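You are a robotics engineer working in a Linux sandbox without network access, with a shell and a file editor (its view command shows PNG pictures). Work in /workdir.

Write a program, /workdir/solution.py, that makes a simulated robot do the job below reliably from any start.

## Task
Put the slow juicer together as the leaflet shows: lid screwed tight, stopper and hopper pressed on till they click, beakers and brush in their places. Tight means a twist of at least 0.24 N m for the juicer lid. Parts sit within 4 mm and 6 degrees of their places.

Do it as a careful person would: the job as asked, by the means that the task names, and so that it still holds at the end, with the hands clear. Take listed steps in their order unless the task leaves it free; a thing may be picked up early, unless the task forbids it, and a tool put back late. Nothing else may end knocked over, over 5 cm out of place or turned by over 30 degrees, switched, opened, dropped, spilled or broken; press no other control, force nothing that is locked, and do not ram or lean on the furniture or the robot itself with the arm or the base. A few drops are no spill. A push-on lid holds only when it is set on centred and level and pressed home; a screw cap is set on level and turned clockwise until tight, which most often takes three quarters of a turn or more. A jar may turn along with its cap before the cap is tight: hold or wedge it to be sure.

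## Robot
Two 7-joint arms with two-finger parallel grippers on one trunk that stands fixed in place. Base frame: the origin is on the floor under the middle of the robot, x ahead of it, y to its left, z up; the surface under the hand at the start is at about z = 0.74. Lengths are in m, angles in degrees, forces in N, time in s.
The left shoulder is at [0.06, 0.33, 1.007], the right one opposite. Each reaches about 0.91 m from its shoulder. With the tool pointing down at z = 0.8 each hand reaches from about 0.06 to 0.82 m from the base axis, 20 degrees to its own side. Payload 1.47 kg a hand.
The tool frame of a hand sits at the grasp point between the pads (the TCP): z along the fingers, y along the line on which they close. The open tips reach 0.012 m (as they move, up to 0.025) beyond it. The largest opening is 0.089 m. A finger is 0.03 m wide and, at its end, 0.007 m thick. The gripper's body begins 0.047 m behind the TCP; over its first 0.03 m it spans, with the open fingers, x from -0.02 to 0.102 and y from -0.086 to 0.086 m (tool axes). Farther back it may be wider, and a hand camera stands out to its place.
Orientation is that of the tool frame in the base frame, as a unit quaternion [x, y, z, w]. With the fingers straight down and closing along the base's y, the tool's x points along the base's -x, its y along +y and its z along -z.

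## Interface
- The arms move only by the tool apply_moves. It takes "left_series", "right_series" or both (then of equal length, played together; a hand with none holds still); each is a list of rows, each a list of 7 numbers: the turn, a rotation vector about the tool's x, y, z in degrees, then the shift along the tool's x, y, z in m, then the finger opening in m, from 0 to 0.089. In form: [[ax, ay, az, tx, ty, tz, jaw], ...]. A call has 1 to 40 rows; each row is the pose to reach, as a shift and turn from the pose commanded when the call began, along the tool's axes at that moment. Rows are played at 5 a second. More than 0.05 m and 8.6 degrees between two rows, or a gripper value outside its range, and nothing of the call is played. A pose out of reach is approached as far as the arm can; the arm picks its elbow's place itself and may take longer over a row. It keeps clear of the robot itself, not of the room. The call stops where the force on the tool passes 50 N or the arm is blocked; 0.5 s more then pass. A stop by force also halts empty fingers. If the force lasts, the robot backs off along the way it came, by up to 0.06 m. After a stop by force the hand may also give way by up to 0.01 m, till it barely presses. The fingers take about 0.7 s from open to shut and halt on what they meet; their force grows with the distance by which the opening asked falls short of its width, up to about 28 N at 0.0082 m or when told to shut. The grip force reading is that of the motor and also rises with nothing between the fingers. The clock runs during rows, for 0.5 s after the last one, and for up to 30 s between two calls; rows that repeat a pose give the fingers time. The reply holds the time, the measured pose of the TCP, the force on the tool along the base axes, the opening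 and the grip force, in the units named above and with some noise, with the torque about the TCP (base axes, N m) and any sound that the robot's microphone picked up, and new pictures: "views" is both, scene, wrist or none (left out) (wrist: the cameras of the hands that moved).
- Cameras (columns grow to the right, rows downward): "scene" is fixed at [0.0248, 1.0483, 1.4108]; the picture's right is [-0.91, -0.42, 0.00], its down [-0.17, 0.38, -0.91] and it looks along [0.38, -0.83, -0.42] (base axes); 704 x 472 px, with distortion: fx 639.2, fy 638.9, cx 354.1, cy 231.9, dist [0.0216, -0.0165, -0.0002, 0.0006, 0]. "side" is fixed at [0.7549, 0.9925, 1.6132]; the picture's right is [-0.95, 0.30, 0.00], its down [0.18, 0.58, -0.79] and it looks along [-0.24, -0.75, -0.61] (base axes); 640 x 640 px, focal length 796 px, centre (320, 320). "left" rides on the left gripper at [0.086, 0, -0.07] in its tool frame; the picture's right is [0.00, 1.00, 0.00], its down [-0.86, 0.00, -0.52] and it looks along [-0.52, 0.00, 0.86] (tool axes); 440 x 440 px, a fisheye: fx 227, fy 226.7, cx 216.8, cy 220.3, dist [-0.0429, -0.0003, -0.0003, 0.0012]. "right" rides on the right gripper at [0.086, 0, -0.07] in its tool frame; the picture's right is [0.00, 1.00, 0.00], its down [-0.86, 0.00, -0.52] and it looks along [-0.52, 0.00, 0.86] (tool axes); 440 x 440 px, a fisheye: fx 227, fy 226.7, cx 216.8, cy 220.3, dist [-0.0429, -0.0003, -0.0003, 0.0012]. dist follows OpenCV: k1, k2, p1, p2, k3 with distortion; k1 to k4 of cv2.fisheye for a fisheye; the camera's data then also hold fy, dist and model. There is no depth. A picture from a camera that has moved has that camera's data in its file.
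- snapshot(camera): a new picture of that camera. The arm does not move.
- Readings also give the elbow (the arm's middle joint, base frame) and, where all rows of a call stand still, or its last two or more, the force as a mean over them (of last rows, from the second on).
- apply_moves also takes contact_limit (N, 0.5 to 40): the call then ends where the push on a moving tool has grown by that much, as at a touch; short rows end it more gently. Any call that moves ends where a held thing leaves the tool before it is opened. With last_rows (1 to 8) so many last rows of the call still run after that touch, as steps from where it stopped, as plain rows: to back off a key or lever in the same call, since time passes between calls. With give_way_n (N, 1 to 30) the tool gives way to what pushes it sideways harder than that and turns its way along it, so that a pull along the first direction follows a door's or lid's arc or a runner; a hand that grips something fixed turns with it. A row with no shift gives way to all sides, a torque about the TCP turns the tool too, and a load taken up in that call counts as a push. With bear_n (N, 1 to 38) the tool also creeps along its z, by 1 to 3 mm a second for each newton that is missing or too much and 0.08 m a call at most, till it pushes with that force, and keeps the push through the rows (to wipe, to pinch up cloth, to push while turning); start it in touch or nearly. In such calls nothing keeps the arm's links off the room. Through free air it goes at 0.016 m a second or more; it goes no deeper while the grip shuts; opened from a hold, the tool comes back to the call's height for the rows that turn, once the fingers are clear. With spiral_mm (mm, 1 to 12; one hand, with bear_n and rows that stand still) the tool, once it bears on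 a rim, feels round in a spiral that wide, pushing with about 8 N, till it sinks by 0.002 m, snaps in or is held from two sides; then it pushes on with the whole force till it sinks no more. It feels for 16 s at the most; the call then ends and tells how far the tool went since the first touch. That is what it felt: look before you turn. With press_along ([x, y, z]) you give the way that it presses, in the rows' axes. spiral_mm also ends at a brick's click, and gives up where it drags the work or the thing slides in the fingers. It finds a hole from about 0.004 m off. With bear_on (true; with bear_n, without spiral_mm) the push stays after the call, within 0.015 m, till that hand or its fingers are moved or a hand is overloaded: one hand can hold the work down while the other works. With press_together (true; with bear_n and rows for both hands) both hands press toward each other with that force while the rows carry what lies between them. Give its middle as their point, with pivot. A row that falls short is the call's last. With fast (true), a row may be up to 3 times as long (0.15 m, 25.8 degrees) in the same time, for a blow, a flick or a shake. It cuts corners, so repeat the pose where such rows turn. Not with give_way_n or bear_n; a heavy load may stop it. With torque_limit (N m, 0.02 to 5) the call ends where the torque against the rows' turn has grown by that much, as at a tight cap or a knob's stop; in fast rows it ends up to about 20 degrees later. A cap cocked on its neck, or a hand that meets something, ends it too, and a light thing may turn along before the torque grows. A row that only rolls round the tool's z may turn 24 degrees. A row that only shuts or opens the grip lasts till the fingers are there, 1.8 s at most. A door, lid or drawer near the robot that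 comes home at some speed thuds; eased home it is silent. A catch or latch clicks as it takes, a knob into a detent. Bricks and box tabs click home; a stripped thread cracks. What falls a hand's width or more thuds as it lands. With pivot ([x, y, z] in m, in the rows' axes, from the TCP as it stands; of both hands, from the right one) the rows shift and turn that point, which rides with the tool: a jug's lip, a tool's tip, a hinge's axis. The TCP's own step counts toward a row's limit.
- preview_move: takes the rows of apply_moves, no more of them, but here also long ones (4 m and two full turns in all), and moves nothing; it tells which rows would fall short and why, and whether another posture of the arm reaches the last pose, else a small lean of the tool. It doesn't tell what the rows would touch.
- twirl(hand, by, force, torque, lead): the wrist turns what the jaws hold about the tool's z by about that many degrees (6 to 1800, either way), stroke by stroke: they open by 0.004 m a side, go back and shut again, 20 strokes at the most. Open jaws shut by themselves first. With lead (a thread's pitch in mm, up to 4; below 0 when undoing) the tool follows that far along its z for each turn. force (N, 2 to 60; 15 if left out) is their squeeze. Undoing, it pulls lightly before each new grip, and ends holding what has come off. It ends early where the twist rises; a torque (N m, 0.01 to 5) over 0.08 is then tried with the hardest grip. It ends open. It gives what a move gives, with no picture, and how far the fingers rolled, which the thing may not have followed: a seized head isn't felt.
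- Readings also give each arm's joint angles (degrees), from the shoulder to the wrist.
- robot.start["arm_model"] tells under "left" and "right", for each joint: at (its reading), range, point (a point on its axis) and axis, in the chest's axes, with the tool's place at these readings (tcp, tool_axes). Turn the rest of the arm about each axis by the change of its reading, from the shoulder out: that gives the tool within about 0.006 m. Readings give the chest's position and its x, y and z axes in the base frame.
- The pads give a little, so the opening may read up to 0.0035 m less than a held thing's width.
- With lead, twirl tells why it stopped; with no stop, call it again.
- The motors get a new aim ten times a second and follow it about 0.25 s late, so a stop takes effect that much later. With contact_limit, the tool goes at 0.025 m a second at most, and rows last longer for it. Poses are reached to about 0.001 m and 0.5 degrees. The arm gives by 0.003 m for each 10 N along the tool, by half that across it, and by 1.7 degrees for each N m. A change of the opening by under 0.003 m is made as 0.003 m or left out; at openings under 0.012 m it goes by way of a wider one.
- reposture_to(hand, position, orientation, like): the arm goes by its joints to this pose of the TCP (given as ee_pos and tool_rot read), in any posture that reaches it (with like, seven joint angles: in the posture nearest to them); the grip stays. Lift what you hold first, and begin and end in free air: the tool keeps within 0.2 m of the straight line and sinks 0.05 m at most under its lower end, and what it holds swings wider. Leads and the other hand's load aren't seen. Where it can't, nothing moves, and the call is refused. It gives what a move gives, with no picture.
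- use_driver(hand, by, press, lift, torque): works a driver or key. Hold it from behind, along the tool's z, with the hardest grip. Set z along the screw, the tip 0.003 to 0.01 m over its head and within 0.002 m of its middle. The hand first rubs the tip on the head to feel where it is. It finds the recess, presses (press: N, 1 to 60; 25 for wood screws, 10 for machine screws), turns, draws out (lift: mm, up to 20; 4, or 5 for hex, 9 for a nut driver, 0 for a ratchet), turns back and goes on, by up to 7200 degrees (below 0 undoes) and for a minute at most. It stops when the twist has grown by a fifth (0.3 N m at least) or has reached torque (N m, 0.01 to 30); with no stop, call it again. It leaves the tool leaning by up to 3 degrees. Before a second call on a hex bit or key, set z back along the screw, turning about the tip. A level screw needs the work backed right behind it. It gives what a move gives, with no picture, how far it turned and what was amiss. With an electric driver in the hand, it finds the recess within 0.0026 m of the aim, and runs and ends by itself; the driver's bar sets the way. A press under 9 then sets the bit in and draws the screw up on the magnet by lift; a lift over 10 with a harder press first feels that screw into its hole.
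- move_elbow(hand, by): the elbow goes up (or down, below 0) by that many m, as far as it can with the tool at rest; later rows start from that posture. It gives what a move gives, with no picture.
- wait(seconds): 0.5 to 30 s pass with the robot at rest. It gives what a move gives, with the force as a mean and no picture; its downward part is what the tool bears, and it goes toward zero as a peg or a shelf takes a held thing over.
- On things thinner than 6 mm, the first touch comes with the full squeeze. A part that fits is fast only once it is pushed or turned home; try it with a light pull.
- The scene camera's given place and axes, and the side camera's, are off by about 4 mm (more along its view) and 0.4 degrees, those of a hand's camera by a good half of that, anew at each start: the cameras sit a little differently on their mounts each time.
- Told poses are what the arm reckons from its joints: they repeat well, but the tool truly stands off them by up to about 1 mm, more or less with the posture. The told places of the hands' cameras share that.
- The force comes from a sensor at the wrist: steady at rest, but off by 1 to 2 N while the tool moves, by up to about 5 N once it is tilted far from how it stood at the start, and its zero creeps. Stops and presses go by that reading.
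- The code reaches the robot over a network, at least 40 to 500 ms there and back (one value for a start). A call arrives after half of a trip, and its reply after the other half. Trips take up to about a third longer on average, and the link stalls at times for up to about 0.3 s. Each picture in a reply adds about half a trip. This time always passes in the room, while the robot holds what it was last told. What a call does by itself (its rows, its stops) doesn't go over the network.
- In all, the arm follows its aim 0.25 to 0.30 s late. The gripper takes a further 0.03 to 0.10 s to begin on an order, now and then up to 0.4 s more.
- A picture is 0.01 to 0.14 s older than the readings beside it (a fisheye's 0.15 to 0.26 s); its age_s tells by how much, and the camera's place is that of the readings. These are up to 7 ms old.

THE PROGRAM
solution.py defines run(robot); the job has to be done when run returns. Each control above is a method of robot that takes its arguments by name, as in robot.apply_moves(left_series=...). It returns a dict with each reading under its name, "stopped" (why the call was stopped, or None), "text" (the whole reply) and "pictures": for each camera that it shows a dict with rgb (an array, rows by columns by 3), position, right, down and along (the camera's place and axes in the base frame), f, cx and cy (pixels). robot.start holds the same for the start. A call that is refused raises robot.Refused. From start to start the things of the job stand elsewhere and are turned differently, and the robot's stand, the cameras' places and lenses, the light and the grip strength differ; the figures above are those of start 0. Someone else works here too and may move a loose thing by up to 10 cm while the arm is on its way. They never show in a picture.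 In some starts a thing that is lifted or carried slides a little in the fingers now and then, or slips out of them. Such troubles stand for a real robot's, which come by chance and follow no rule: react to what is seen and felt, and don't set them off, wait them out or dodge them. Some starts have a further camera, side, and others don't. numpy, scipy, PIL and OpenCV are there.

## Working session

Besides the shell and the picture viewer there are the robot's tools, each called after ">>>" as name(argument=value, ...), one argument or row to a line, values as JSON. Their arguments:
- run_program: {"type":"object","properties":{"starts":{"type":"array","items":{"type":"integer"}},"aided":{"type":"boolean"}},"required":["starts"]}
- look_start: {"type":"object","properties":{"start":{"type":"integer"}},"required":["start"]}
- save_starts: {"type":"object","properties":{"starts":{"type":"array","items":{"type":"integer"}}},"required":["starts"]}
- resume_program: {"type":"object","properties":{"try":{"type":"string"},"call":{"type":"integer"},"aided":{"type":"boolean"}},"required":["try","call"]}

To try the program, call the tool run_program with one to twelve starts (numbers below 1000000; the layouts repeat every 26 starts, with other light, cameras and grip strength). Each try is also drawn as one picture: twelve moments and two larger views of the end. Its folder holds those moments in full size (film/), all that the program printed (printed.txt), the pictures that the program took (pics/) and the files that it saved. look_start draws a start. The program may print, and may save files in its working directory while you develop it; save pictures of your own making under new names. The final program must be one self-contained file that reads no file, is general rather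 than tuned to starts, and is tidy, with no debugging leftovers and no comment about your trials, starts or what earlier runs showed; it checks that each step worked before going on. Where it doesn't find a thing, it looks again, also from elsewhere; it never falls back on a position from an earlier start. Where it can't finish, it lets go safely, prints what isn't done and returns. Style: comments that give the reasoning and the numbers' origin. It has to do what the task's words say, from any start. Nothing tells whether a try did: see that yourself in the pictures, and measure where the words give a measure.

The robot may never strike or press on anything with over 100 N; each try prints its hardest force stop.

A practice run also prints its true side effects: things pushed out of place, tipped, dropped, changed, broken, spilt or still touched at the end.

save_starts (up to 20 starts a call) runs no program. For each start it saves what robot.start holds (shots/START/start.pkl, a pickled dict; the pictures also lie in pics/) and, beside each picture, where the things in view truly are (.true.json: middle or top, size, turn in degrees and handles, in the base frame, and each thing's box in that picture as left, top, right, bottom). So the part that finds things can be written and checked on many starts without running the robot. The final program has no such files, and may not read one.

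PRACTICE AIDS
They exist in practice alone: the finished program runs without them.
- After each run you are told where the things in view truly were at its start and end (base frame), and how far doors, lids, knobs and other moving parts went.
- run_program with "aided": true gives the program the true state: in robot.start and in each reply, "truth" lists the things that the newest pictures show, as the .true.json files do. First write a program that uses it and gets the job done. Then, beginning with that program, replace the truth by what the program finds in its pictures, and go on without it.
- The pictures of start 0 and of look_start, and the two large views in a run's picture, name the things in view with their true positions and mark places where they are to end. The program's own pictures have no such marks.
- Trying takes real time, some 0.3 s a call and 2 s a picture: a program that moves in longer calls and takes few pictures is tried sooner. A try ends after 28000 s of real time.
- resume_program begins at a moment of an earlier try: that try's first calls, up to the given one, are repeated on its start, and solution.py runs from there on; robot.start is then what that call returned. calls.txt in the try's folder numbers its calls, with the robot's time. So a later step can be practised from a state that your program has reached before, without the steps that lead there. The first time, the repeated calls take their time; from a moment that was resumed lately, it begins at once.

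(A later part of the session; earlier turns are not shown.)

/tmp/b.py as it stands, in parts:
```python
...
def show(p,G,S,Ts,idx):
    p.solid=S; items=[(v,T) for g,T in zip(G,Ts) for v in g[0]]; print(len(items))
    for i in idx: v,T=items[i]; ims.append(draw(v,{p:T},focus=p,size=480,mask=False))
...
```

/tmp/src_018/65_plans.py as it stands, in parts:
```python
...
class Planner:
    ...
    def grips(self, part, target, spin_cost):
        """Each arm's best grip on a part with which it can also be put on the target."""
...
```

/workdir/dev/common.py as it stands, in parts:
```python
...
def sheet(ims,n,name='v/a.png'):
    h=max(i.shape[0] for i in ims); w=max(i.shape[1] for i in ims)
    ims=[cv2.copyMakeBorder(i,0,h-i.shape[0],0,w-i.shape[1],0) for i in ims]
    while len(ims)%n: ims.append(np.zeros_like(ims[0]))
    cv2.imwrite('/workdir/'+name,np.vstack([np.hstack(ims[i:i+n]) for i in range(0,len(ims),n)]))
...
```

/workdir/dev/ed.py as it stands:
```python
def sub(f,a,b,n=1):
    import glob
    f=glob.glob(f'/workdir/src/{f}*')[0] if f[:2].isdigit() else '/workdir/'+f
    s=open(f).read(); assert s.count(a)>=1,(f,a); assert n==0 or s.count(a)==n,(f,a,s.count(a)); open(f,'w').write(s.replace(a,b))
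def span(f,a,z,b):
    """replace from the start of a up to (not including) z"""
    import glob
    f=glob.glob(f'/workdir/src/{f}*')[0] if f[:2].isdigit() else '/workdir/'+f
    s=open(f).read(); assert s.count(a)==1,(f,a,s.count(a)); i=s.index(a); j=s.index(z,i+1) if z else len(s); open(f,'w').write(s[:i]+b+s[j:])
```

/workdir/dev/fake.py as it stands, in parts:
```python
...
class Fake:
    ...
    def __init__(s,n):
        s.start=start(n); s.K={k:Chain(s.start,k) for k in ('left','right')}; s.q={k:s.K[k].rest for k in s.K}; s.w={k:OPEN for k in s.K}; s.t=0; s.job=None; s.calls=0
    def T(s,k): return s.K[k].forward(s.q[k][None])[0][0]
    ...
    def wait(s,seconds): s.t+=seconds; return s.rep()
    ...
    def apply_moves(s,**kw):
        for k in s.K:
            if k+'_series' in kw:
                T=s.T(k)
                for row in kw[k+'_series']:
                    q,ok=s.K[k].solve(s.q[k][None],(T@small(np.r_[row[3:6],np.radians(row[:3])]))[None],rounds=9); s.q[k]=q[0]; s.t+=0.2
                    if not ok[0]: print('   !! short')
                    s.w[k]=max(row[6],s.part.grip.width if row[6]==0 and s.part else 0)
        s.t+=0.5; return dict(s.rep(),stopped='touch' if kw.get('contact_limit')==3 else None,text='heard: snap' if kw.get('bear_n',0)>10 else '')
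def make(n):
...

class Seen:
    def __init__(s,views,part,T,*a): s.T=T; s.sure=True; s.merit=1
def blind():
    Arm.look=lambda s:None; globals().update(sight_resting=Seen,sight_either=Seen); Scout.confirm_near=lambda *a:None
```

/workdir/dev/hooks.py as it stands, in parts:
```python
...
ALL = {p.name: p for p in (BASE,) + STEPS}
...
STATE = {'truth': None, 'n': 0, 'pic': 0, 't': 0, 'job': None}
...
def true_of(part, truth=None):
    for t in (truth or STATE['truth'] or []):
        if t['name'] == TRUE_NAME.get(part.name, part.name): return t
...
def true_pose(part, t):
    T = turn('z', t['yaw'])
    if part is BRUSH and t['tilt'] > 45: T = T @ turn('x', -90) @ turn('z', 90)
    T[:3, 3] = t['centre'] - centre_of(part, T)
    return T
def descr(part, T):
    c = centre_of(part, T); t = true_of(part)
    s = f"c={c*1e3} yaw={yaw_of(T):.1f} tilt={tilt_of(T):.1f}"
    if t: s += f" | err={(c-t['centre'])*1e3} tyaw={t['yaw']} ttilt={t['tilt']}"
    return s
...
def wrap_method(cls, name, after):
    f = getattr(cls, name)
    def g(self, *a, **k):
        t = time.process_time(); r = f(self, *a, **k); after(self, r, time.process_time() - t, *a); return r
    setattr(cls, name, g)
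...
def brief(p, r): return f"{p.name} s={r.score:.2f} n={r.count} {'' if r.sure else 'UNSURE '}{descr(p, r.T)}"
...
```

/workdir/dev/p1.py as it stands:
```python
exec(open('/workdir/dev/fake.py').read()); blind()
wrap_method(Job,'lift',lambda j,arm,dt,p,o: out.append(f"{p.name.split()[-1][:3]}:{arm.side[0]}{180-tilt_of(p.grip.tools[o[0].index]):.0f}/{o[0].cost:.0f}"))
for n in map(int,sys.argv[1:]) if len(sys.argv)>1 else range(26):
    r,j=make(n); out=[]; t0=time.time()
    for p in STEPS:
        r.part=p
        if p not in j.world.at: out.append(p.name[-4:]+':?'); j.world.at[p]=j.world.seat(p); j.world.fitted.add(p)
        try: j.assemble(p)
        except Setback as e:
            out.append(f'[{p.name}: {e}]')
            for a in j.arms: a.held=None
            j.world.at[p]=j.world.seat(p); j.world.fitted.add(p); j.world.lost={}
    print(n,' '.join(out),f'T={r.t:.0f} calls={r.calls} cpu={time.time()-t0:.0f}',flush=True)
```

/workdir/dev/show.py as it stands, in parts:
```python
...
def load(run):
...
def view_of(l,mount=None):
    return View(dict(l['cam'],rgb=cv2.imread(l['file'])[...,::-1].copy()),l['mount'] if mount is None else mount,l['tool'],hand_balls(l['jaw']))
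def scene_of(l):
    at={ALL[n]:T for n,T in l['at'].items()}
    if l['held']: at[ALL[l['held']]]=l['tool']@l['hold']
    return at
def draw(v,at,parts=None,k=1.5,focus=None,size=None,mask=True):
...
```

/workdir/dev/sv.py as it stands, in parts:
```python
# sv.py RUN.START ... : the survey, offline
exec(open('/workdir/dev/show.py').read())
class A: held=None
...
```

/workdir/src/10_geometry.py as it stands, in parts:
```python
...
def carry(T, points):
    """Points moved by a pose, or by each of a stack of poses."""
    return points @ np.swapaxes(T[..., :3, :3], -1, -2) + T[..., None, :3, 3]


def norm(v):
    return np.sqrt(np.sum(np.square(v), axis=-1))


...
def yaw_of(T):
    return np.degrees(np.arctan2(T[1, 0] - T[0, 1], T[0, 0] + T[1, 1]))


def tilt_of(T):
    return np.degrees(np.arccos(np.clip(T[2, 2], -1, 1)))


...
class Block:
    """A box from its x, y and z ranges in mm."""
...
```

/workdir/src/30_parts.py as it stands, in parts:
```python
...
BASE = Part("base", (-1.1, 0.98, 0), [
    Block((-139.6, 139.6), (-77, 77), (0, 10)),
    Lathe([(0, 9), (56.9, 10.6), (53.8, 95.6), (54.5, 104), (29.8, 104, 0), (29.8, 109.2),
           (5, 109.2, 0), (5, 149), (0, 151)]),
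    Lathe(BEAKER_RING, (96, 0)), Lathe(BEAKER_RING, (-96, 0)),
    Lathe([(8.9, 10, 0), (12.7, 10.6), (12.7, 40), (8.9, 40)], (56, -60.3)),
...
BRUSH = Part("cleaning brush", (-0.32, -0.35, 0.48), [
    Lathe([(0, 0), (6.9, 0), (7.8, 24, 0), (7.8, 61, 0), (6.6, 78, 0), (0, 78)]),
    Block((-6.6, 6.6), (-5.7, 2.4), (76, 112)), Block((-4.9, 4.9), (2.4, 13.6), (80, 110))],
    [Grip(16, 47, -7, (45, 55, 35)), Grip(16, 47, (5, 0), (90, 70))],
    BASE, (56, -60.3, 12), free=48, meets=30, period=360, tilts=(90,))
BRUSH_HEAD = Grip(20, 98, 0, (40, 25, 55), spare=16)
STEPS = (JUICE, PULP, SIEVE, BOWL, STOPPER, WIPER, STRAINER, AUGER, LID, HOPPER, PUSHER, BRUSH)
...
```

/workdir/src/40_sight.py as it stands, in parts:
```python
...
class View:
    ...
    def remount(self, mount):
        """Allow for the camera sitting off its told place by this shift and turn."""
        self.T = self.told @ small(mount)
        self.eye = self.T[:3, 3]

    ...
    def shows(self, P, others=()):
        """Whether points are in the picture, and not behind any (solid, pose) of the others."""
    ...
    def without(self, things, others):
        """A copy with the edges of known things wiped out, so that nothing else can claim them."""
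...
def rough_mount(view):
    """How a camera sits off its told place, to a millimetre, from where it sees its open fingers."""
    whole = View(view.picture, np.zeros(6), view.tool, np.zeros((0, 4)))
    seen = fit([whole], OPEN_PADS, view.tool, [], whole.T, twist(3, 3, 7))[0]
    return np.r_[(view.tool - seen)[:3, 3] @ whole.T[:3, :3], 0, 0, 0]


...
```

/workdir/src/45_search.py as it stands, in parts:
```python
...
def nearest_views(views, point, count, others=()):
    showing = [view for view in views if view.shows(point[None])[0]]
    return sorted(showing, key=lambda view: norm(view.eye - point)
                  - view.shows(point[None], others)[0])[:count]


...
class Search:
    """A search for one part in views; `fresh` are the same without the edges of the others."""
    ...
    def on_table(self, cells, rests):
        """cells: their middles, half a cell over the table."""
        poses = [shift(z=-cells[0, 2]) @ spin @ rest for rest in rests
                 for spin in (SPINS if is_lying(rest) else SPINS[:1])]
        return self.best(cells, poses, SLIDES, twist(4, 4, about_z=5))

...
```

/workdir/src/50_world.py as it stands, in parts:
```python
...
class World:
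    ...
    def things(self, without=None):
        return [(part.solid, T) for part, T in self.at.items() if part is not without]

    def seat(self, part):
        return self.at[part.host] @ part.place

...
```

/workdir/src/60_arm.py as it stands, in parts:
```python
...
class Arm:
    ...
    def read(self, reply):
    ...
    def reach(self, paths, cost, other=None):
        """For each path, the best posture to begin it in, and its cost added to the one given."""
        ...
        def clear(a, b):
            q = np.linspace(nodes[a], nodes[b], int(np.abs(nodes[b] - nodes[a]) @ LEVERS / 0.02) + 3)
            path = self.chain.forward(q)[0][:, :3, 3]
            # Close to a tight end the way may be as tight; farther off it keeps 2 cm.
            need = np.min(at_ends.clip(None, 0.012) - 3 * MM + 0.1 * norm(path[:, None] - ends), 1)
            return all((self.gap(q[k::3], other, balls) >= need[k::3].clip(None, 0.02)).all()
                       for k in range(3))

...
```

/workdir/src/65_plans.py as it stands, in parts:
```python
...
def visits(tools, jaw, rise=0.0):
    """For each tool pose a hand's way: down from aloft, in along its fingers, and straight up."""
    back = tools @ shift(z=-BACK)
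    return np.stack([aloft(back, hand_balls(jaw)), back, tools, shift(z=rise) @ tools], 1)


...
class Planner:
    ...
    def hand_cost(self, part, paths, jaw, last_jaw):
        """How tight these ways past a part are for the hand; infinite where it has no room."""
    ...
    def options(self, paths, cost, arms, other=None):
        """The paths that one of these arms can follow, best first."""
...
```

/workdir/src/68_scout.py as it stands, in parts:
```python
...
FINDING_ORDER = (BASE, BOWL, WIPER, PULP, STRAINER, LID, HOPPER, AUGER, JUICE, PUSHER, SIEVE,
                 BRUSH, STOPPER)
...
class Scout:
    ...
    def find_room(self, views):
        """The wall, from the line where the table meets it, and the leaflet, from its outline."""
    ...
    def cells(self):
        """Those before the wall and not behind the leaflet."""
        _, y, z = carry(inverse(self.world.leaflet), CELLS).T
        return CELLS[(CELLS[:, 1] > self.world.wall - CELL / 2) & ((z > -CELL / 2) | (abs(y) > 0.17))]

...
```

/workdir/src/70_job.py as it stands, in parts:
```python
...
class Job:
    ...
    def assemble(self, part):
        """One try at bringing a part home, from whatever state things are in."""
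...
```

```bash
cd /workdir && python - <<'E'
exec(open('dev/ed.py').read())
sub('dev/fake.py',"s.w[k]=max(row[6],s.part.grip.width if row[6]==0 and s.part else 0)","s.w[k]=max(row[6],s.width if row[6]==0 else 0)")
sub('dev/fake.py',"s.job=None; s.calls=0","s.job=None; s.calls=0; s.width=0.02")
span('dev/fake.py',"class Seen:",None,'''class Seen:
    def __init__(s,views,part,T,*a): s.T=T; s.sure=True; s.merit=1
def blind():
    Arm.look=lambda s:s.wait(); globals().update(sight_resting=Seen,sight_either=Seen); Scout.review=lambda *a,**k:True
    lift=Job.lift
    def f(j,p,o): j.robot.width=o.grip.width; out.append(f"{p.name.split()[0 if 'beaker' in p.name else -1][:3]}:{o.arm.side[0]}{180-tilt_of(o.grip.tools[o.index]):.0f}"+'*'*p.grips.index(o.grip)+f"/{o.cost:.0f}"); return lift(j,p,o)
    Job.lift=f
    wrap_method(Planner,'carriage',lambda j,r,dt,*a: r[1] is None and out.append('(joint)'))
out=[]
''')
open('dev/p1.py','w').write('''exec(open('/workdir/dev/fake.py').read()); blind()
for n in map(int,sys.argv[1:]) if len(sys.argv)>1 else range(26):
    r,j=make(n); out.clear(); t0=time.time()
    for p in STEPS:
        if p not in j.world.at: out.append(p.name[-4:]+':?'); j.world.at[p]=j.world.seat(p); j.world.fitted.add(p)
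        try: j.assemble(p)
        except Setback as e:
            out.append(f'[{p.name}: {e}]')
            for a in j.arms: a.held=None
            j.world.at[p]=j.world.seat(p); j.world.fitted.add(p); j.world.lost={}
    print(n,' '.join(out),f'T={r.t:.0f} calls={r.calls} cpu={time.time()-t0:.0f}',flush=True)
''')
E
export OMP_NUM_THREADS=1; time python dev/p1.py 0
```

```text
Traceback (most recent call last):
  File "/workdir/dev/p1.py", line 6, in <module>
    try: j.assemble(p)
         ~~~~~~~~~~^^^
  File "/workdir/src/70_job.py", line 249, in assemble
    self.put(holder or self.take(part))
                       ~~~~~~~~~^^^^^^
  File "/workdir/src/70_job.py", line 65, in take
    arm = self.lift(part, option)
  File "<string>", line 46, in f
  File "/workdir/src/70_job.py", line 40, in lift
    arm, k = self.planner.begin([option], grip.open)
             ~~~~~~~~~~~~~~~~~~^^^^^^^^^^^^^^^^^^^^^
  File "/workdir/src/65_plans.py", line 169, in begin
    _, arm, index, q = options[0]
    ^^^^^^^^^^^^^^^^
ValueError: too many values to unpack (expected 4)

real	0m1.063s
user	0m0.897s
sys	0m0.088s
```

```bash
cd /workdir && python - <<'E'
exec(open('dev/ed.py').read())
sub('65',"_, arm, index, q = options[0]","_, arm, index, q, _ = options[0]")
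E
export OMP_NUM_THREADS=1; time python dev/p1.py 0
```

```text
0 jui:r0/0 pul:r0/0 sie:l0/2 bow:l0/1 (joint) sto:l0/3 fra:r0/3 con:r0/2 aug:r15/4 lid:r0/0 hop:l35/0 pus:r30/3 bru:l45/5 T=405 calls=241 cpu=12
real	0m12.272s
user	0m12.034s
sys	0m0.168s
```

```bash
cd /workdir && export OMP_NUM_THREADS=1; (python dev/p1.py $(seq 1 13) > /tmp/a.txt 2>&1 &  python dev/p1.py $(seq 14 25) > /tmp/b.txt 2>&1; wait); cat /tmp/a.txt /tmp/b.txt
```

```text
1 jui:r0/1 pul:r0/0 sie:r0/2 bow:l0/1 sto:r0/2 fra:l0/2 con:r0/2 aug:r15/3 lid:r0/1 hop:l35/1 pus:r15/1 bru:l45/4 T=401 calls=238 cpu=11
2 jui:l0/1 pul:r0/1 sie:r0/2 bow:l0/0 sto:l0/2 fra:r0/3 con:r0/2 aug:l15/8 lid:r0/1 hop:l35/0 pus:r15/1 bru:l45/4 T=410 calls=240 cpu=11
3 jui:l0/1 pul:r0/0 sie:r0/2 bow:l0/0 sto:l0/3 fra:r0/3 con:r0/2 aug:r0/3 lid:r15/1 hop:l35/0 pus:r15/1 bru:r45/4 T=412 calls=247 cpu=12
4 jui:l0/0 pul:l15/4 sie:l0/2 bow:l0/1 sto:l0/2 fra:r0/3 con:r0/0 con:l6/4 aug:r15/3 lid:r15/2 hop:l35/0 pus:r30/2 bru:r45/4 [cleaning brush: no hand can get at it] T=435 calls=248 cpu=22
5 jui:r0/1 pul:r0/1 sie:l0/3 bow:l0/1 (joint) sto:r0/2 fra:r0/3 con:r0/2 aug:r0/2 lid:r0/1 hop:l35/1 pus:r15/1 bru:l45/6 [cleaning brush: no hand can get at it] T=396 calls=227 cpu=10
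6 jui:r0/0 pul:r0/1 sie:l0/2 bow:l0/0 sto:l15/5 fra:r0/2 con:r0/3 (joint) aug:r15/2 lid:r15/2 hop:l35/0 pus:r15/1 bru:l45/4 T=394 calls=235 cpu=13
7 jui:l0/1 pul:r0/0 sie:l0/2 bow:l0/0 sto:r15/6 fra:r0/3 con:r0/2 aug:l15/3 lid:r0/1 hop:l35/0 pus:r15/1 bru:l45/5 T=408 calls=240 cpu=11
8 jui:r0/0 pul:r0/1 sie:r0/2 bow:l0/0 sto:l0/2 fra:r0/2 con:r0/2 aug:r15/4 lid:r0/1 hop:r35/0 pus:r30/3 bru:l45/4 T=390 calls=235 cpu=11
9 jui:r0/1 pul:r0/0 sie:l0/2 bow:l0/1 sto:l15/4 fra:l0/2 con:r0/4 aug:r30/4 lid:r15/2 hop:l35/0 pus:l30/3 bru:l45/4 T=409 calls=238 cpu=11
10 jui:r0/1 pul:r0/1 sie:l0/2 bow:l0/1 sto:l15/5 fra:r0/2 con:r0/3 aug:l15/2 lid:r0/1 hop:l35/0 pus:r15/1 bru:l45/4 T=410 calls=241 cpu=13
11 jui:r0/1 pul:l0/1 sie:l0/2 bow:l0/0 sto:l0/2 fra:r0/3 con:r0/2 aug:r0/1 lid:r0/1 hop:l35/0 pus:r15/1 bru:l45/4 T=400 calls=238 cpu=11
12 jui:r0/0 pul:r0/1 sie:l0/2 bow:l0/0 sto:l15/4 fra:r0/3 con:r0/2 aug:r15/2 lid:r15/1 hop:l35/0 pus:r15/1 bru:l45/4 T=395 calls=234 cpu=12
13 jui:r0/0 pul:r0/1 sie:r0/2 bow:r0/1 sto:r0/2 fra:r0/2 con:r6/3 aug:r15/3 lid:r0/0 hop:l35/0 pus:r0/1 bru:r45/5 T=376 calls=226 cpu=11
14 jui:r15/2 pul:r0/1 sie:r0/2 bow:l0/1 sto:l0/2 fra:r0/3 con:r0/2 aug:r15/2 lid:r15/1 hop:l35/0 pus:r0/1 bru:r45/5 T=405 calls=237 cpu=11
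15 jui:l0/1 pul:r0/1 sie:r0/2 bow:l0/0 sto:r0/3 fra:r0/3 con:r0/2 aug:r0/1 lid:r0/1 hop:l35/0 pus:r15/1 bru:l45/4 T=397 calls=236 cpu=11
16 jui:r0/0 pul:r0/1 sie:l0/2 bow:l0/0 sto:r0/2 fra:r0/3 con:r0/2 aug:r15/4 lid:r0/1 hop:l35/0 pus:l15/2 bru:l45/4 T=392 calls=233 cpu=11
17 jui:l0/1 pul:r0/1 sie:r0/2 bow:l0/0 sto:l0/2 fra:r0/2 con:r0/2 aug:r15/4 lid:r0/1 hop:l35/0 pus:l15/2 bru:l70*/9 T=397 calls=236 cpu=11
18 jui:r0/0 pul:r0/1 sie:l0/2 bow:l0/1 sto:r0/2 fra:r0/2 con:r0/2 aug:l15/8 lid:r15/2 hop:l35/0 pus:r15/1 bru:l45/4 T=413 calls=239 cpu=12
19 jui:r0/0 pul:r0/0 sie:r0/2 bow:l0/0 sto:r15/4 fra:r0/2 con:r0/2 aug:r0/1 lid:r0/0 hop:l35/0 pus:r30/3 bru:l45/4 T=391 calls=232 cpu=10
20 jui:l15/2 pul:r0/1 sie:r0/2 bow:l0/0 sto:r15/5 fra:l0/3 con:r0/2 aug:r15/2 lid:r15/2 hop:l35/0 pus:r15/1 bru:l45/4 T=410 calls=239 cpu=11
21 jui:r15/2 pul:l0/1 sie:r0/2 bow:l0/1 sto:l15/4 fra:r0/3 con:r0/2 aug:r0/2 lid:r0/1 hop:l35/0 pus:r15/1 bru:l45/5 T=416 calls=243 cpu=10
22 jui:l0/0 pul:r0/1 sie:r0/2 bow:l0/1 sto:l0/3 fra:r0/3 con:r0/2 aug:r15/2 lid:r15/2 hop:l35/0 pus:r0/1 bru:r45/5 T=391 calls=230 cpu=11
23 jui:l0/1 pul:r0/1 sie:r0/2 bow:l0/1 sto:r15/5 fra:r0/3 con:r0/2 aug:r0/2 lid:r0/1 hop:l35/0 pus:r15/2 bru:l45/4 T=405 calls=239 cpu=12
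24 jui:l0/0 pul:r0/1 sie:l0/2 bow:l0/0 sto:l0/2 fra:r0/2 con:r0/2 aug:r15/3 lid:r0/1 hop:l35/0 pus:l30/2 bru:l45/4 T=411 calls=242 cpu=13
25 jui:l0/1 pul:r15/2 sie:l0/2 bow:l0/1 sto:l0/2 fra:r0/3 con:r0/2 aug:r0/2 lid:r15/1 hop:l35/0 pus:r15/1 bru:l45/4 T=411 calls=242 cpu=10
```

```bash
cd /workdir && cat > /tmp/b1.py <<'E'
exec(open('/workdir/dev/fake.py').read()); blind()
for n in (0,4,5,13,17):
    r,j=make(n); w=j.world
    for p in STEPS: w.at[p]=w.seat(p); w.fitted.add(p)
    print(n, w.at[BASE][:2,3]*1e3, yaw_of(w.at[BASE]))
    for grip in (*BRUSH.grips,BRUSH_HEAD):
        T=w.at[BRUSH]; paths=visits(T@grip.tools,grip.open); cost=j.planner.hand_cost(BRUSH,paths,grip.open,grip.open)
        cs=[j.planner.reach(a,paths,cost)[1] for a in j.arms]
        for s in range(len(cost)//24):
            sl=slice(24*s,24*s+24)
            print('  ',grip.width,round(180-tilt_of(grip.tools[24*s])),''.join('B' if np.isfinite(a+b) else 'L' if np.isfinite(a) else 'R' if np.isfinite(b) else '+' if np.isfinite(c) else '.' for c,a,b in zip(cost[sl],cs[0][sl],cs[1][sl])))
E
export OMP_NUM_THREADS=1; python /tmp/b1.py
```

```text
0 [579. -39.] -92.0
   0.016 45 ...............BBBBBBRRR
   0.016 45 ...BBBBBBRRR............
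   0.016 55 ...............BBBBBBRRR
   0.016 55 ...BBBBBBRRR............
   0.016 35 ................BB......
   0.016 35 ....BBBBBBBRR...........
   0.016 90 ........................
   0.016 90 ........................
   0.016 70 ...............BBBBBLRRR
   0.016 70 ........................
   0.02 40 RRR.............BBBBBBBR
   0.02 40 ....BBBBBBBRRRR.........
   0.02 25 RR...............BB....B
   0.02 25 .....BBBBBBBRR..........
   0.02 55 RR.............BBBBBBRRR
   0.02 55 ...BBBBBBRRRRR..........
4 [643.  28.] 9.0
   0.016 45 ...............RRRR+++..
   0.016 45 ...RRRR++...............
   0.016 55 ...............RRRR++...
   0.016 55 ...RRRR++...............
   0.016 35 ................RR......
   0.016 35 ....RRR++++.............
   0.016 90 ........................
   0.016 90 ........................
   0.016 70 ...............RRRR+....
   0.016 70 ........................
   0.02 40 +++.............RRR+++++
   0.02 40 ....RRR++++++++.........
   0.02 25 ++...............RR....+
   0.02 25 .....RR+++++++..........
   0.02 55 ...............RRRR+++..
   0.02 55 ...RRRR+++..............
5 [584. -23.] 85.0
   0.016 45 ...............++++++++L
   0.016 45 ...++++++++L............
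   0.016 55 ...............++...+++L
   0.016 55 ...++...+++L............
   0.016 35 ................++......
   0.016 35 ....++++++LLL...........
   0.016 90 ........................
   0.016 90 ........................
   0.016 70 ...............+......+L
   0.016 70 ........................
   0.02 40 LLL.............+++++++L
   0.02 40 ....+++++++LLLL.........
   0.02 25 LL...............++....L
   0.02 25 .....+++++LLLL..........
   0.02 55 LL.............++++++++L
   0.02 55 ...++++++++LLL..........
13 [ 590. -130.] -90.0
   0.016 45 ...............BBBBRRRRR
   0.016 45 ...BBBBRRRRR............
   0.016 55 ...............BBBBRRRRR
   0.016 55 ...BBBBRRRRR............
   0.016 35 ................BB......
   0.016 35 ....BBBRRRRRR...........
   0.016 90 ........................
   0.016 90 ........................
   0.016 70 ...............BBBB+RRRR
   0.016 70 ........................
   0.02 40 RRR.............BBBRRRRR
   0.02 40 ....BBBRRRRRRRR.........
   0.02 25 RR...............BB....R
   0.02 25 .....BBBBRRRRR..........
   0.02 55 RR.............BBBBRRRRR
   0.02 55 ...BBBBRRRRRRR..........
17 [595. -30.] -87.0
   0.016 45 ...............BBBBBBRRR
   0.016 45 ...BBBBBBRRR............
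   0.016 55 ...............BBBBBBRRR
   0.016 55 ...BBBBBBRRR............
   0.016 35 ................BB......
   0.016 35 ....BBBBBBBRR...........
   0.016 90 ........................
   0.016 90 ........................
   0.016 70 ...............BBBBBRRRR
   0.016 70 ........................
   0.02 40 RRR.............BBBBBBRR
   0.02 40 ....BBBBBBRRRRR.........
   0.02 25 RR...............BB....R
   0.02 25 .....BBBBBBRRR..........
   0.02 55 RR.............BBBBBBRRR
   0.02 55 ...BBBBBBRRRRR..........
```

```bash
cd /workdir && cat > dev/sb.py <<'E'
# sb.py PART RUN.START ... : the survey's search for one part, with the others at their true places
exec(open('/workdir/dev/show.py').read())
class A: held=None
part=[p for n,p in ALL.items() if sys.argv[1] in n][0]
wrap_method(Search,'examine',lambda j,r,dt,T,*a:(print(f"   from {descr(j.part,T).split('|')[0]} -> {brief(j.part,r[1])} merit={r[0]:.2f} bristles={r[1].T[:3,1]}"),EX.append(r)))
ims=[]
for run in sys.argv[2:]:
    L=load(run)[:8]; tr=STATE['truth']=[t for l in L for t in l['truth']]; w=World(); sc=Scout(w,[],None); EX=[]
    views=[]
    for s in ('left','right'):
        vs=[view_of(l,np.zeros(6)) for l in L if l['side']==s]; m=np.median([rough_mount(v) for v in vs],0); [v.remount(m) for v in vs]; views+=vs
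    sc.find_room(views)
    for p in FINDING_ORDER[:FINDING_ORDER.index(part)]: w.at[p]=true_pose(p,true_of(p,tr))
    fresh=[v.without(w.things(),w.things()) for v in views]; print(run)
    seen=Search(part,views,fresh,w.things()).on_table(sc.cells(),part.rests[:1])
    ims+=[draw(v,{part:seen.T},focus=part,size=220,mask=False) for v in nearest_views(views,seen.T[:3,3],4)]
sheet(ims,4)
E
export OMP_NUM_THREADS=1; python dev/sb.py brush 18.2 18.4 14
```

```text
18.2
   from c=[460.2  47.5 747.8] yaw=105.0 tilt=90.0  -> cleaning brush s=0.69 n=504 c=[464.7  51.2 747.8] yaw=-71.9 tilt=90.0 | err=[ 7.7  2.2 -0.2] tyaw=24.0 ttilt=90 merit=1.70 bristles=[1.  0.3 0. ]
   from c=[475.8  16.5 747.8] yaw=-75.0 tilt=90.0  -> cleaning brush s=0.39 n=494 c=[475.5  19.4 747.8] yaw=-69.8 tilt=90.0 | err=[ 18.5 -29.6  -0.2] tyaw=24.0 ttilt=90 merit=1.12 bristles=[0.9 0.3 0. ]
   from c=[463.8  52.5 747.8] yaw=-75.0 tilt=90.0  -> cleaning brush s=0.59 n=508 c=[464.1  49.8 747.8] yaw=-72.5 tilt=90.0 | err=[ 7.1  0.8 -0.2] tyaw=24.0 ttilt=90 merit=1.49 bristles=[1.  0.3 0. ]
   from c=[452.2  79.5 747.8] yaw=105.0 tilt=90.0  -> cleaning brush s=0.54 n=477 c=[463.7  67.9 746.2] yaw=-87.9 tilt=62.9 | err=[ 6.7 18.9 -1.8] tyaw=24.0 ttilt=90 merit=0.00 bristles=[1.  0.1 0.2]
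   from c=[452.5  45.  747.8] yaw=120.0 tilt=90.0  -> cleaning brush s=0.69 n=505 c=[464.8  51.1 747.8] yaw=-71.9 tilt=90.0 | err=[ 7.8  2.1 -0.2] tyaw=24.0 ttilt=90 merit=1.70 bristles=[1.  0.3 0. ]
   from c=[471.5  19.  747.8] yaw=-60.0 tilt=90.0  -> cleaning brush s=0.39 n=494 c=[475.5  19.4 747.8] yaw=-69.8 tilt=90.0 | err=[ 18.5 -29.6  -0.2] tyaw=24.0 ttilt=90 merit=1.12 bristles=[0.9 0.3 0. ]
   from c=[471.5  59.  747.8] yaw=-60.0 tilt=90.0  -> cleaning brush s=0.58 n=494 c=[458.9  48.5 747.8] yaw=113.1 tilt=90.0 | err=[ 1.9 -0.5 -0.2] tyaw=24.0 ttilt=90 merit=1.47 bristles=[-0.9 -0.4  0. ]
   from c=[452.5  81.  747.8] yaw=120.0 tilt=90.0  -> cleaning brush s=0.38 n=460 UNSURE c=[447.5  80.7 747.8] yaw=107.4 tilt=90.0 | err=[-9.5 31.7 -0.2] tyaw=24.0 ttilt=90 merit=0.00 bristles=[-1.  -0.3  0. ]
18.4
   from c=[463.8 -39.5 747.8] yaw=-75.0 tilt=90.0  -> cleaning brush s=0.34 n=492 UNSURE c=[461.9 -39.2 747.8] yaw=-81.0 tilt=90.0 | err=[ 12.9 -35.2  -0.2] tyaw=13.0 ttilt=90 merit=0.00 bristles=[ 1.   0.2 -0. ]
   from c=[448.2  -8.5 747.8] yaw=105.0 tilt=90.0  -> cleaning brush s=0.60 n=526 c=[457.1  -3.5 747.8] yaw=-82.5 tilt=90.0 | err=[ 8.1  0.5 -0.2] tyaw=13.0 ttilt=90 merit=1.56 bristles=[1.  0.1 0. ]
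   from c=[455.5  -5.  747.8] yaw=-90.0 tilt=90.0  -> cleaning brush s=0.52 n=520 c=[455.6  -4.7 747.8] yaw=-86.7 tilt=90.0 | err=[ 6.6 -0.7 -0.2] tyaw=13.0 ttilt=90 merit=1.37 bristles=[1.  0.1 0. ]
   from c=[456.5  -3.  747.8] yaw=90.0 tilt=90.0  -> cleaning brush s=0.69 n=514 c=[449.2  -5.  747.8] yaw=99.8 tilt=90.0 | err=[ 0.2 -1.  -0.2] tyaw=13.0 ttilt=90 merit=1.73 bristles=[-1.  -0.2  0. ]
   from c=[463.5 -37.  747.8] yaw=-90.0 tilt=90.0  -> cleaning brush s=0.34 n=491 UNSURE c=[461.9 -39.1 747.8] yaw=-81.0 tilt=90.0 | err=[ 12.9 -35.1  -0.2] tyaw=13.0 ttilt=90 merit=0.00 bristles=[1.  0.2 0. ]
   from c=[448.5  25.  747.8] yaw=90.0 tilt=90.0  -> cleaning brush s=0.69 n=445 c=[449.2  -6.  747.8] yaw=99.8 tilt=90.0 | err=[ 0.2 -2.  -0.2] tyaw=13.0 ttilt=90 merit=1.72 bristles=[-1.  -0.2  0. ]
   from c=[467.8  -3.5 747.8] yaw=-75.0 tilt=90.0  -> cleaning brush s=0.53 n=517 c=[456.7  -4.5 747.8] yaw=-80.1 tilt=90.0 | err=[ 7.7 -0.5 -0.2] tyaw=13.0 ttilt=90 merit=1.37 bristles=[1.  0.2 0. ]
   from c=[440.2  15.5 747.8] yaw=105.0 tilt=90.0  -> cleaning brush s=0.70 n=515 c=[448.7  -4.4 747.8] yaw=99.8 tilt=90.0 | err=[-0.3 -0.4 -0.2] tyaw=13.0 ttilt=90 merit=1.74 bristles=[-1.  -0.2  0. ]
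14
   from c=[444.2  11.5 747.8] yaw=105.0 tilt=90.0  -> cleaning brush s=0.74 n=529 c=[445.   12.2 747.8] yaw=106.2 tilt=90.0 | err=[-0.   0.2 -0.2] tyaw=20.0 ttilt=90 merit=1.83 bristles=[-1.  -0.3  0. ]
   from c=[459.8 -19.5 747.8] yaw=-75.0 tilt=90.0  -> cleaning brush s=0.38 n=523 UNSURE c=[461.9 -19.4 747.8] yaw=-74.1 tilt=90.0 | err=[ 16.9 -31.4  -0.2] tyaw=20.0 ttilt=90 merit=0.00 bristles=[1.  0.3 0. ]
   from c=[444.2  15.5 747.8] yaw=105.0 tilt=90.0  -> cleaning brush s=0.74 n=529 c=[445.   12.2 747.8] yaw=106.2 tilt=90.0 | err=[-0.   0.2 -0.2] tyaw=20.0 ttilt=90 merit=1.83 bristles=[-1.  -0.3  0. ]
   from c=[459.8 -15.5 747.8] yaw=-75.0 tilt=90.0  -> cleaning brush s=0.59 n=517 c=[453.   13.  747.8] yaw=-74.9 tilt=90.0 | err=[ 8.   1.  -0.2] tyaw=20.0 ttilt=90 merit=1.48 bristles=[1.  0.3 0. ]
```

View /workdir/v/a.png

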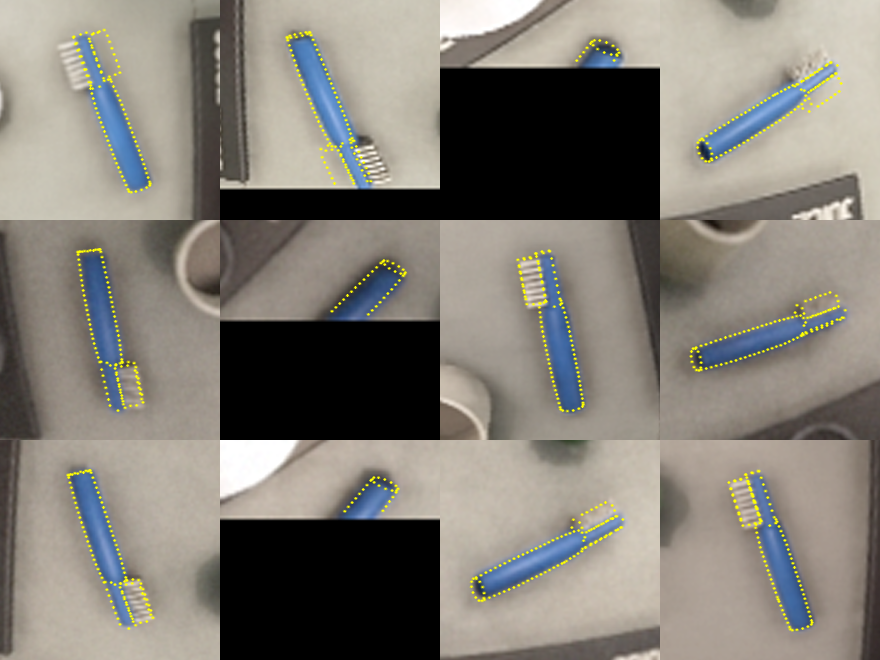

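```bash
cd /workdir && cat dev/zoom.py dev/sfit.py dev/s2.py; cat > /tmp/z.py <<'E'
exec(open('/workdir/dev/show.py').read())
ims=[]
for run in ('17','16','15','14'):
    try: L=load(run)
    except Exception as e: print(run,e); continue
    for i,l in enumerate(L):
        at=scene_of(l)
        if BRUSH in at and l['file']:
            v=view_of(l); d=norm(v.eye-carry(at[BRUSH],np.array([0,0,.095]))[0])
            if d<0.17 and v.shows(carry(at[BRUSH],np.array([[0,0,.095]])))[0]:
                print(run,i,round(d,3),l['held']); ims.append(draw(v,at,[BRUSH],focus=BRUSH,size=400,mask=False))
sheet(ims[:6],3)
E
python /tmp/z.py
```

```text
# zoom.py PART run:i ... : the part with its true outline
exec(open('/workdir/dev/show.py').read())
p=[q for n,q in ALL.items() if sys.argv[1] in n][0]; ims=[]
for a in sys.argv[2:]:
    run,i=a.split(':'); L=load(run)
    for k in ([k for k,l in enumerate(L) if l['held']==p.name] if i=='held' else [int(i)]):
        l=L[k]; at=scene_of(l); t=true_of(p,l['truth'])
        if t and t['tilt']<3: at[p]=true_pose(p,t)
        im=draw(view_of(l),at,[p],focus=p,size=330); cv2.putText(im,f"{run}:{k} #{l['n']} tilt {t and t['tilt']}",(4,16),0,0.5,(0,255,0)); ims.append(im)
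sheet(ims,min(4,len(ims)))
exec(open('/workdir/dev/show.py').read())
def old_views(run='006'):
    out=[]
    for p in loadpics(run):
        side=p['name'].split('_')[1]; p.setdefault('fy',p['f'])
        Rc=np.c_[p['right'],p['down'],p['along']]; Rt=Rc@np.array([[0,1,0],[-.856,0,-.516],[-.516,0,.856]])
        v=View(p,np.zeros(6),pose(p['position']-Rt@CAMERA_AT,Rt),hand_balls(OPEN)); v.side=side; v.name=p['name']; out.append(v)
    return out
def scene14():
    views=old_views(); tr=truth(14); at={}
    for p in ALL.values():
        at[p]=T=true_pose(p,true_of(p,tr))
        if p is not BRUSH: T[2,3]=TABLE
    try: mounts=pickle.load(open('/workdir/v/m14.pkl','rb'))
    except Exception:
        mounts={s:calibrate([v for v in views if v.side==s],np.zeros(6),[(p.solid,T) for p,T in at.items()]) for s in ('left','right') if any(v.side==s for v in views)}; pickle.dump(mounts,open('/workdir/v/m14.pkl','wb'))
    for v in views: v.remount(mounts[v.side])
    return views,at
def near(views,part,T,d=0.28): return [v for v in views if norm(v.eye-carry(T,part.solid.middle)[0])<d]
def shapefit(make,x0,groups,sd=2.0,windows=(3,2.5,2,1.5,1.5),step=0.002):
    """groups: (views,T,others,spread). x in mm"""
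    x0=np.array(x0,float); n=len(x0); x=np.zeros(n+6*len(groups)); spread=np.concatenate([np.broadcast_to(sd,n)]+[g[3] for g in groups])
    raw=lambda S,eye:[np.vstack(a) for a in zip(*[e for pc in S for e in pc.edges(eye,step)])]
    for w in windows:
        pcs=make(*(x0+x[:n])); S=Solid(*pcs); dp=[make(*(x0+x[:n]+1e-3*np.eye(n)[k])) for k in range(n)]
        H=np.diag(1/(spread+1e-9)**2); b=H@x; tot=[0,0,0]
        for gi,(views,T0,others,_) in enumerate(groups):
            sl=slice(n+6*gi,n+6*gi+6); T=T0@small(x[sl])
            for v in views:
                eye=carry(inverse(T),v.eye)[0]; P,D=raw(pcs,eye)
                k=(S.distance(P)>-0.0005)&~S.hides(P,eye); k[k]=v.shows(carry(T,P[k]),others)
                if k.sum()<5: continue
                px,nr,wt=v.match(P[k],D[k],T,w); f=lambda P,T:np.sum((v.project(carry(T,P[k]))-px)*nr,1)
                r=f(P,T); J=np.zeros((len(r),len(x)))
                for j in range(n):
                    Q=raw(dp[j],eye)[0]
                    if len(Q)==len(P): J[:,j]=(f(Q,T)-r)/1e-3
                for j in range(6): J[:,sl.start+j]=(f(P,T0@small(x[sl]+1e-6*np.eye(6)[j]))-r)/1e-6
                wt=wt/(1+(r/(0.4*w))**2); H+=J.T@(J*wt[:,None]); b+=J.T@(wt*r); tot=np.add(tot,[wt@r**2,wt.sum(),len(r)])
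        x-=np.linalg.solve(H,b)
    print('x',(x0+x[:n]).round(2).tolist()); print('sd',np.sqrt(np.diag(np.linalg.inv(H)))[:n].round(2).tolist(),'rms %.2f w %.2f'%(np.sqrt(tot[0]/tot[1]),tot[1]/tot[2]))
    return Solid(*make(*(x0+x[:n]))),[g[1]@small(x[n+6*i:n+6*i+6]) for i,g in enumerate(groups)]
def others_of(at,p): return [(o.solid,T) for o,T in at.items() if o is not p]
exec(open('/workdir/dev/sfit.py').read()); exec(open('/workdir/dev/mounts.py').read())
views,at=scene14()
def groups_for(p,runs,d=0.25,spin=0):
    G=[(near(views,p,at[p],d),sight_resting(near(views,p,at[p],d),p,at[p],others_of(at,p),1).T,others_of(at,p),twist(1,1,about_z=spin))]
    for run in runs:
        B={}
        for l in load(run):
            t=true_of(p,l['truth'])
            if t and l['file'] and l['held']!=p.name and t['tilt']<1 and norm(l['cam']['position']-t['centre'])<d: B.setdefault(tuple(t['centre']),[]).append((l,t))
        for b in B.values():
            l,t=b[0]; G.append(([view_of(l,TM.get((run,l['side']))) for l,_ in b[:5]],true_pose(p,t),others_of(scene_of(l),p),twist(.6,.6,.4,about_z=spin)))
    return G
16 26 0.166 None
16 27 0.14 cleaning brush
16 28 0.139 cleaning brush
16 29 0.169 None
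14 17 0.167 None
14 18 0.146 foam sieve
```

View /workdir/v/a.png

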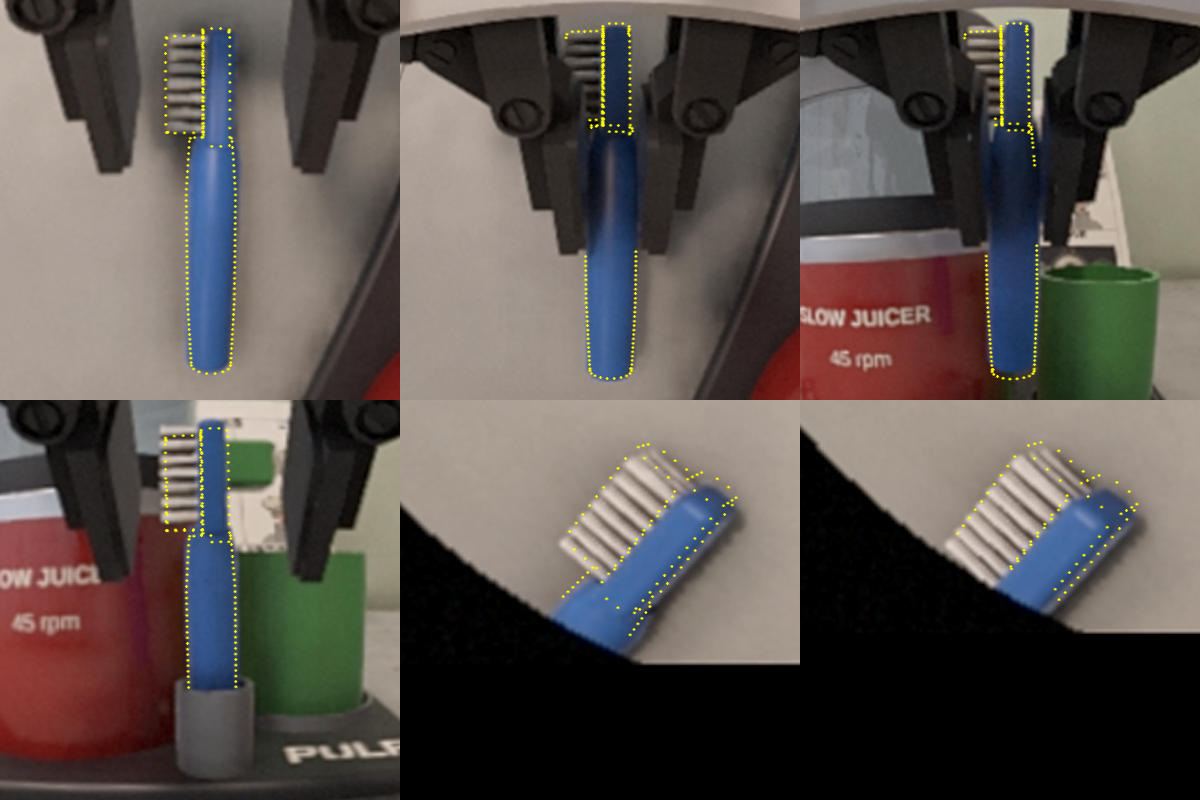

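```bash
cd /workdir && python - <<'E'
exec(open('dev/ed.py').read())
sub('30',"Block((-6.6, 6.6), (-5.7, 2.4), (76, 112)), Block((-4.9, 4.9), (2.4, 13.6), (80, 110))],",
"Block((-6.6, 6.6), (-5.7, 2.4), (76, 112)),\n    *[Block((-4.9, 4.9), (2.4, 13.6), (z, z + 3.6)) for z in np.linspace(80.2, 106.2, 6)]],")
sub('dev/sb.py','''(print(f"   from {descr(j.part,T).split('|')[0]} -> {brief(j.part,r[1])} merit={r[0]:.2f} bristles={r[1].T[:3,1]}"),EX.append(r))''','''r[0] and print(f"   {brief(j.part,r[1])} merit={r[0]:.2f}")''')
E
export OMP_NUM_THREADS=1; python dev/sb.py brush 18.1 18.2 18.3 18.4 14 | sed 's/cleaning brush//; s/c=\[[^]]*\]//'
```

```text
18.1
    s=0.54 n=629  yaw=89.5 tilt=90.0 | err=[-0.2  1.  -0.2] tyaw=3.0 ttilt=90 merit=1.40
    s=0.53 n=629  yaw=89.5 tilt=90.0 | err=[-0.1  1.  -0.2] tyaw=3.0 ttilt=90 merit=1.40
18.2
    s=0.39 n=588  yaw=104.7 tilt=90.0 | err=[-0.1 -1.2 -0.2] tyaw=24.0 ttilt=90 merit=1.05
    s=0.45 n=636  yaw=110.3 tilt=90.0 | err=[-0.1  0.1 -0.2] tyaw=24.0 ttilt=90 merit=1.24
18.3
    s=0.54 n=568  yaw=119.8 tilt=90.0 | err=[-0.2  0.9 -0.2] tyaw=34.0 ttilt=90 merit=1.44
18.4
    s=0.57 n=591  yaw=99.7 tilt=90.0 | err=[ 0.2 -0.8 -0.2] tyaw=13.0 ttilt=90 merit=1.49
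    s=0.55 n=607  yaw=99.8 tilt=90.0 | err=[-0.3 -0.7 -0.2] tyaw=13.0 ttilt=90 merit=1.48
14
    s=0.54 n=625  yaw=106.3 tilt=90.0 | err=[-0.1  0.5 -0.2] tyaw=20.0 ttilt=90 merit=1.42
    s=0.54 n=625  yaw=106.3 tilt=90.0 | err=[-0.1  0.5 -0.2] tyaw=20.0 ttilt=90 merit=1.42
```

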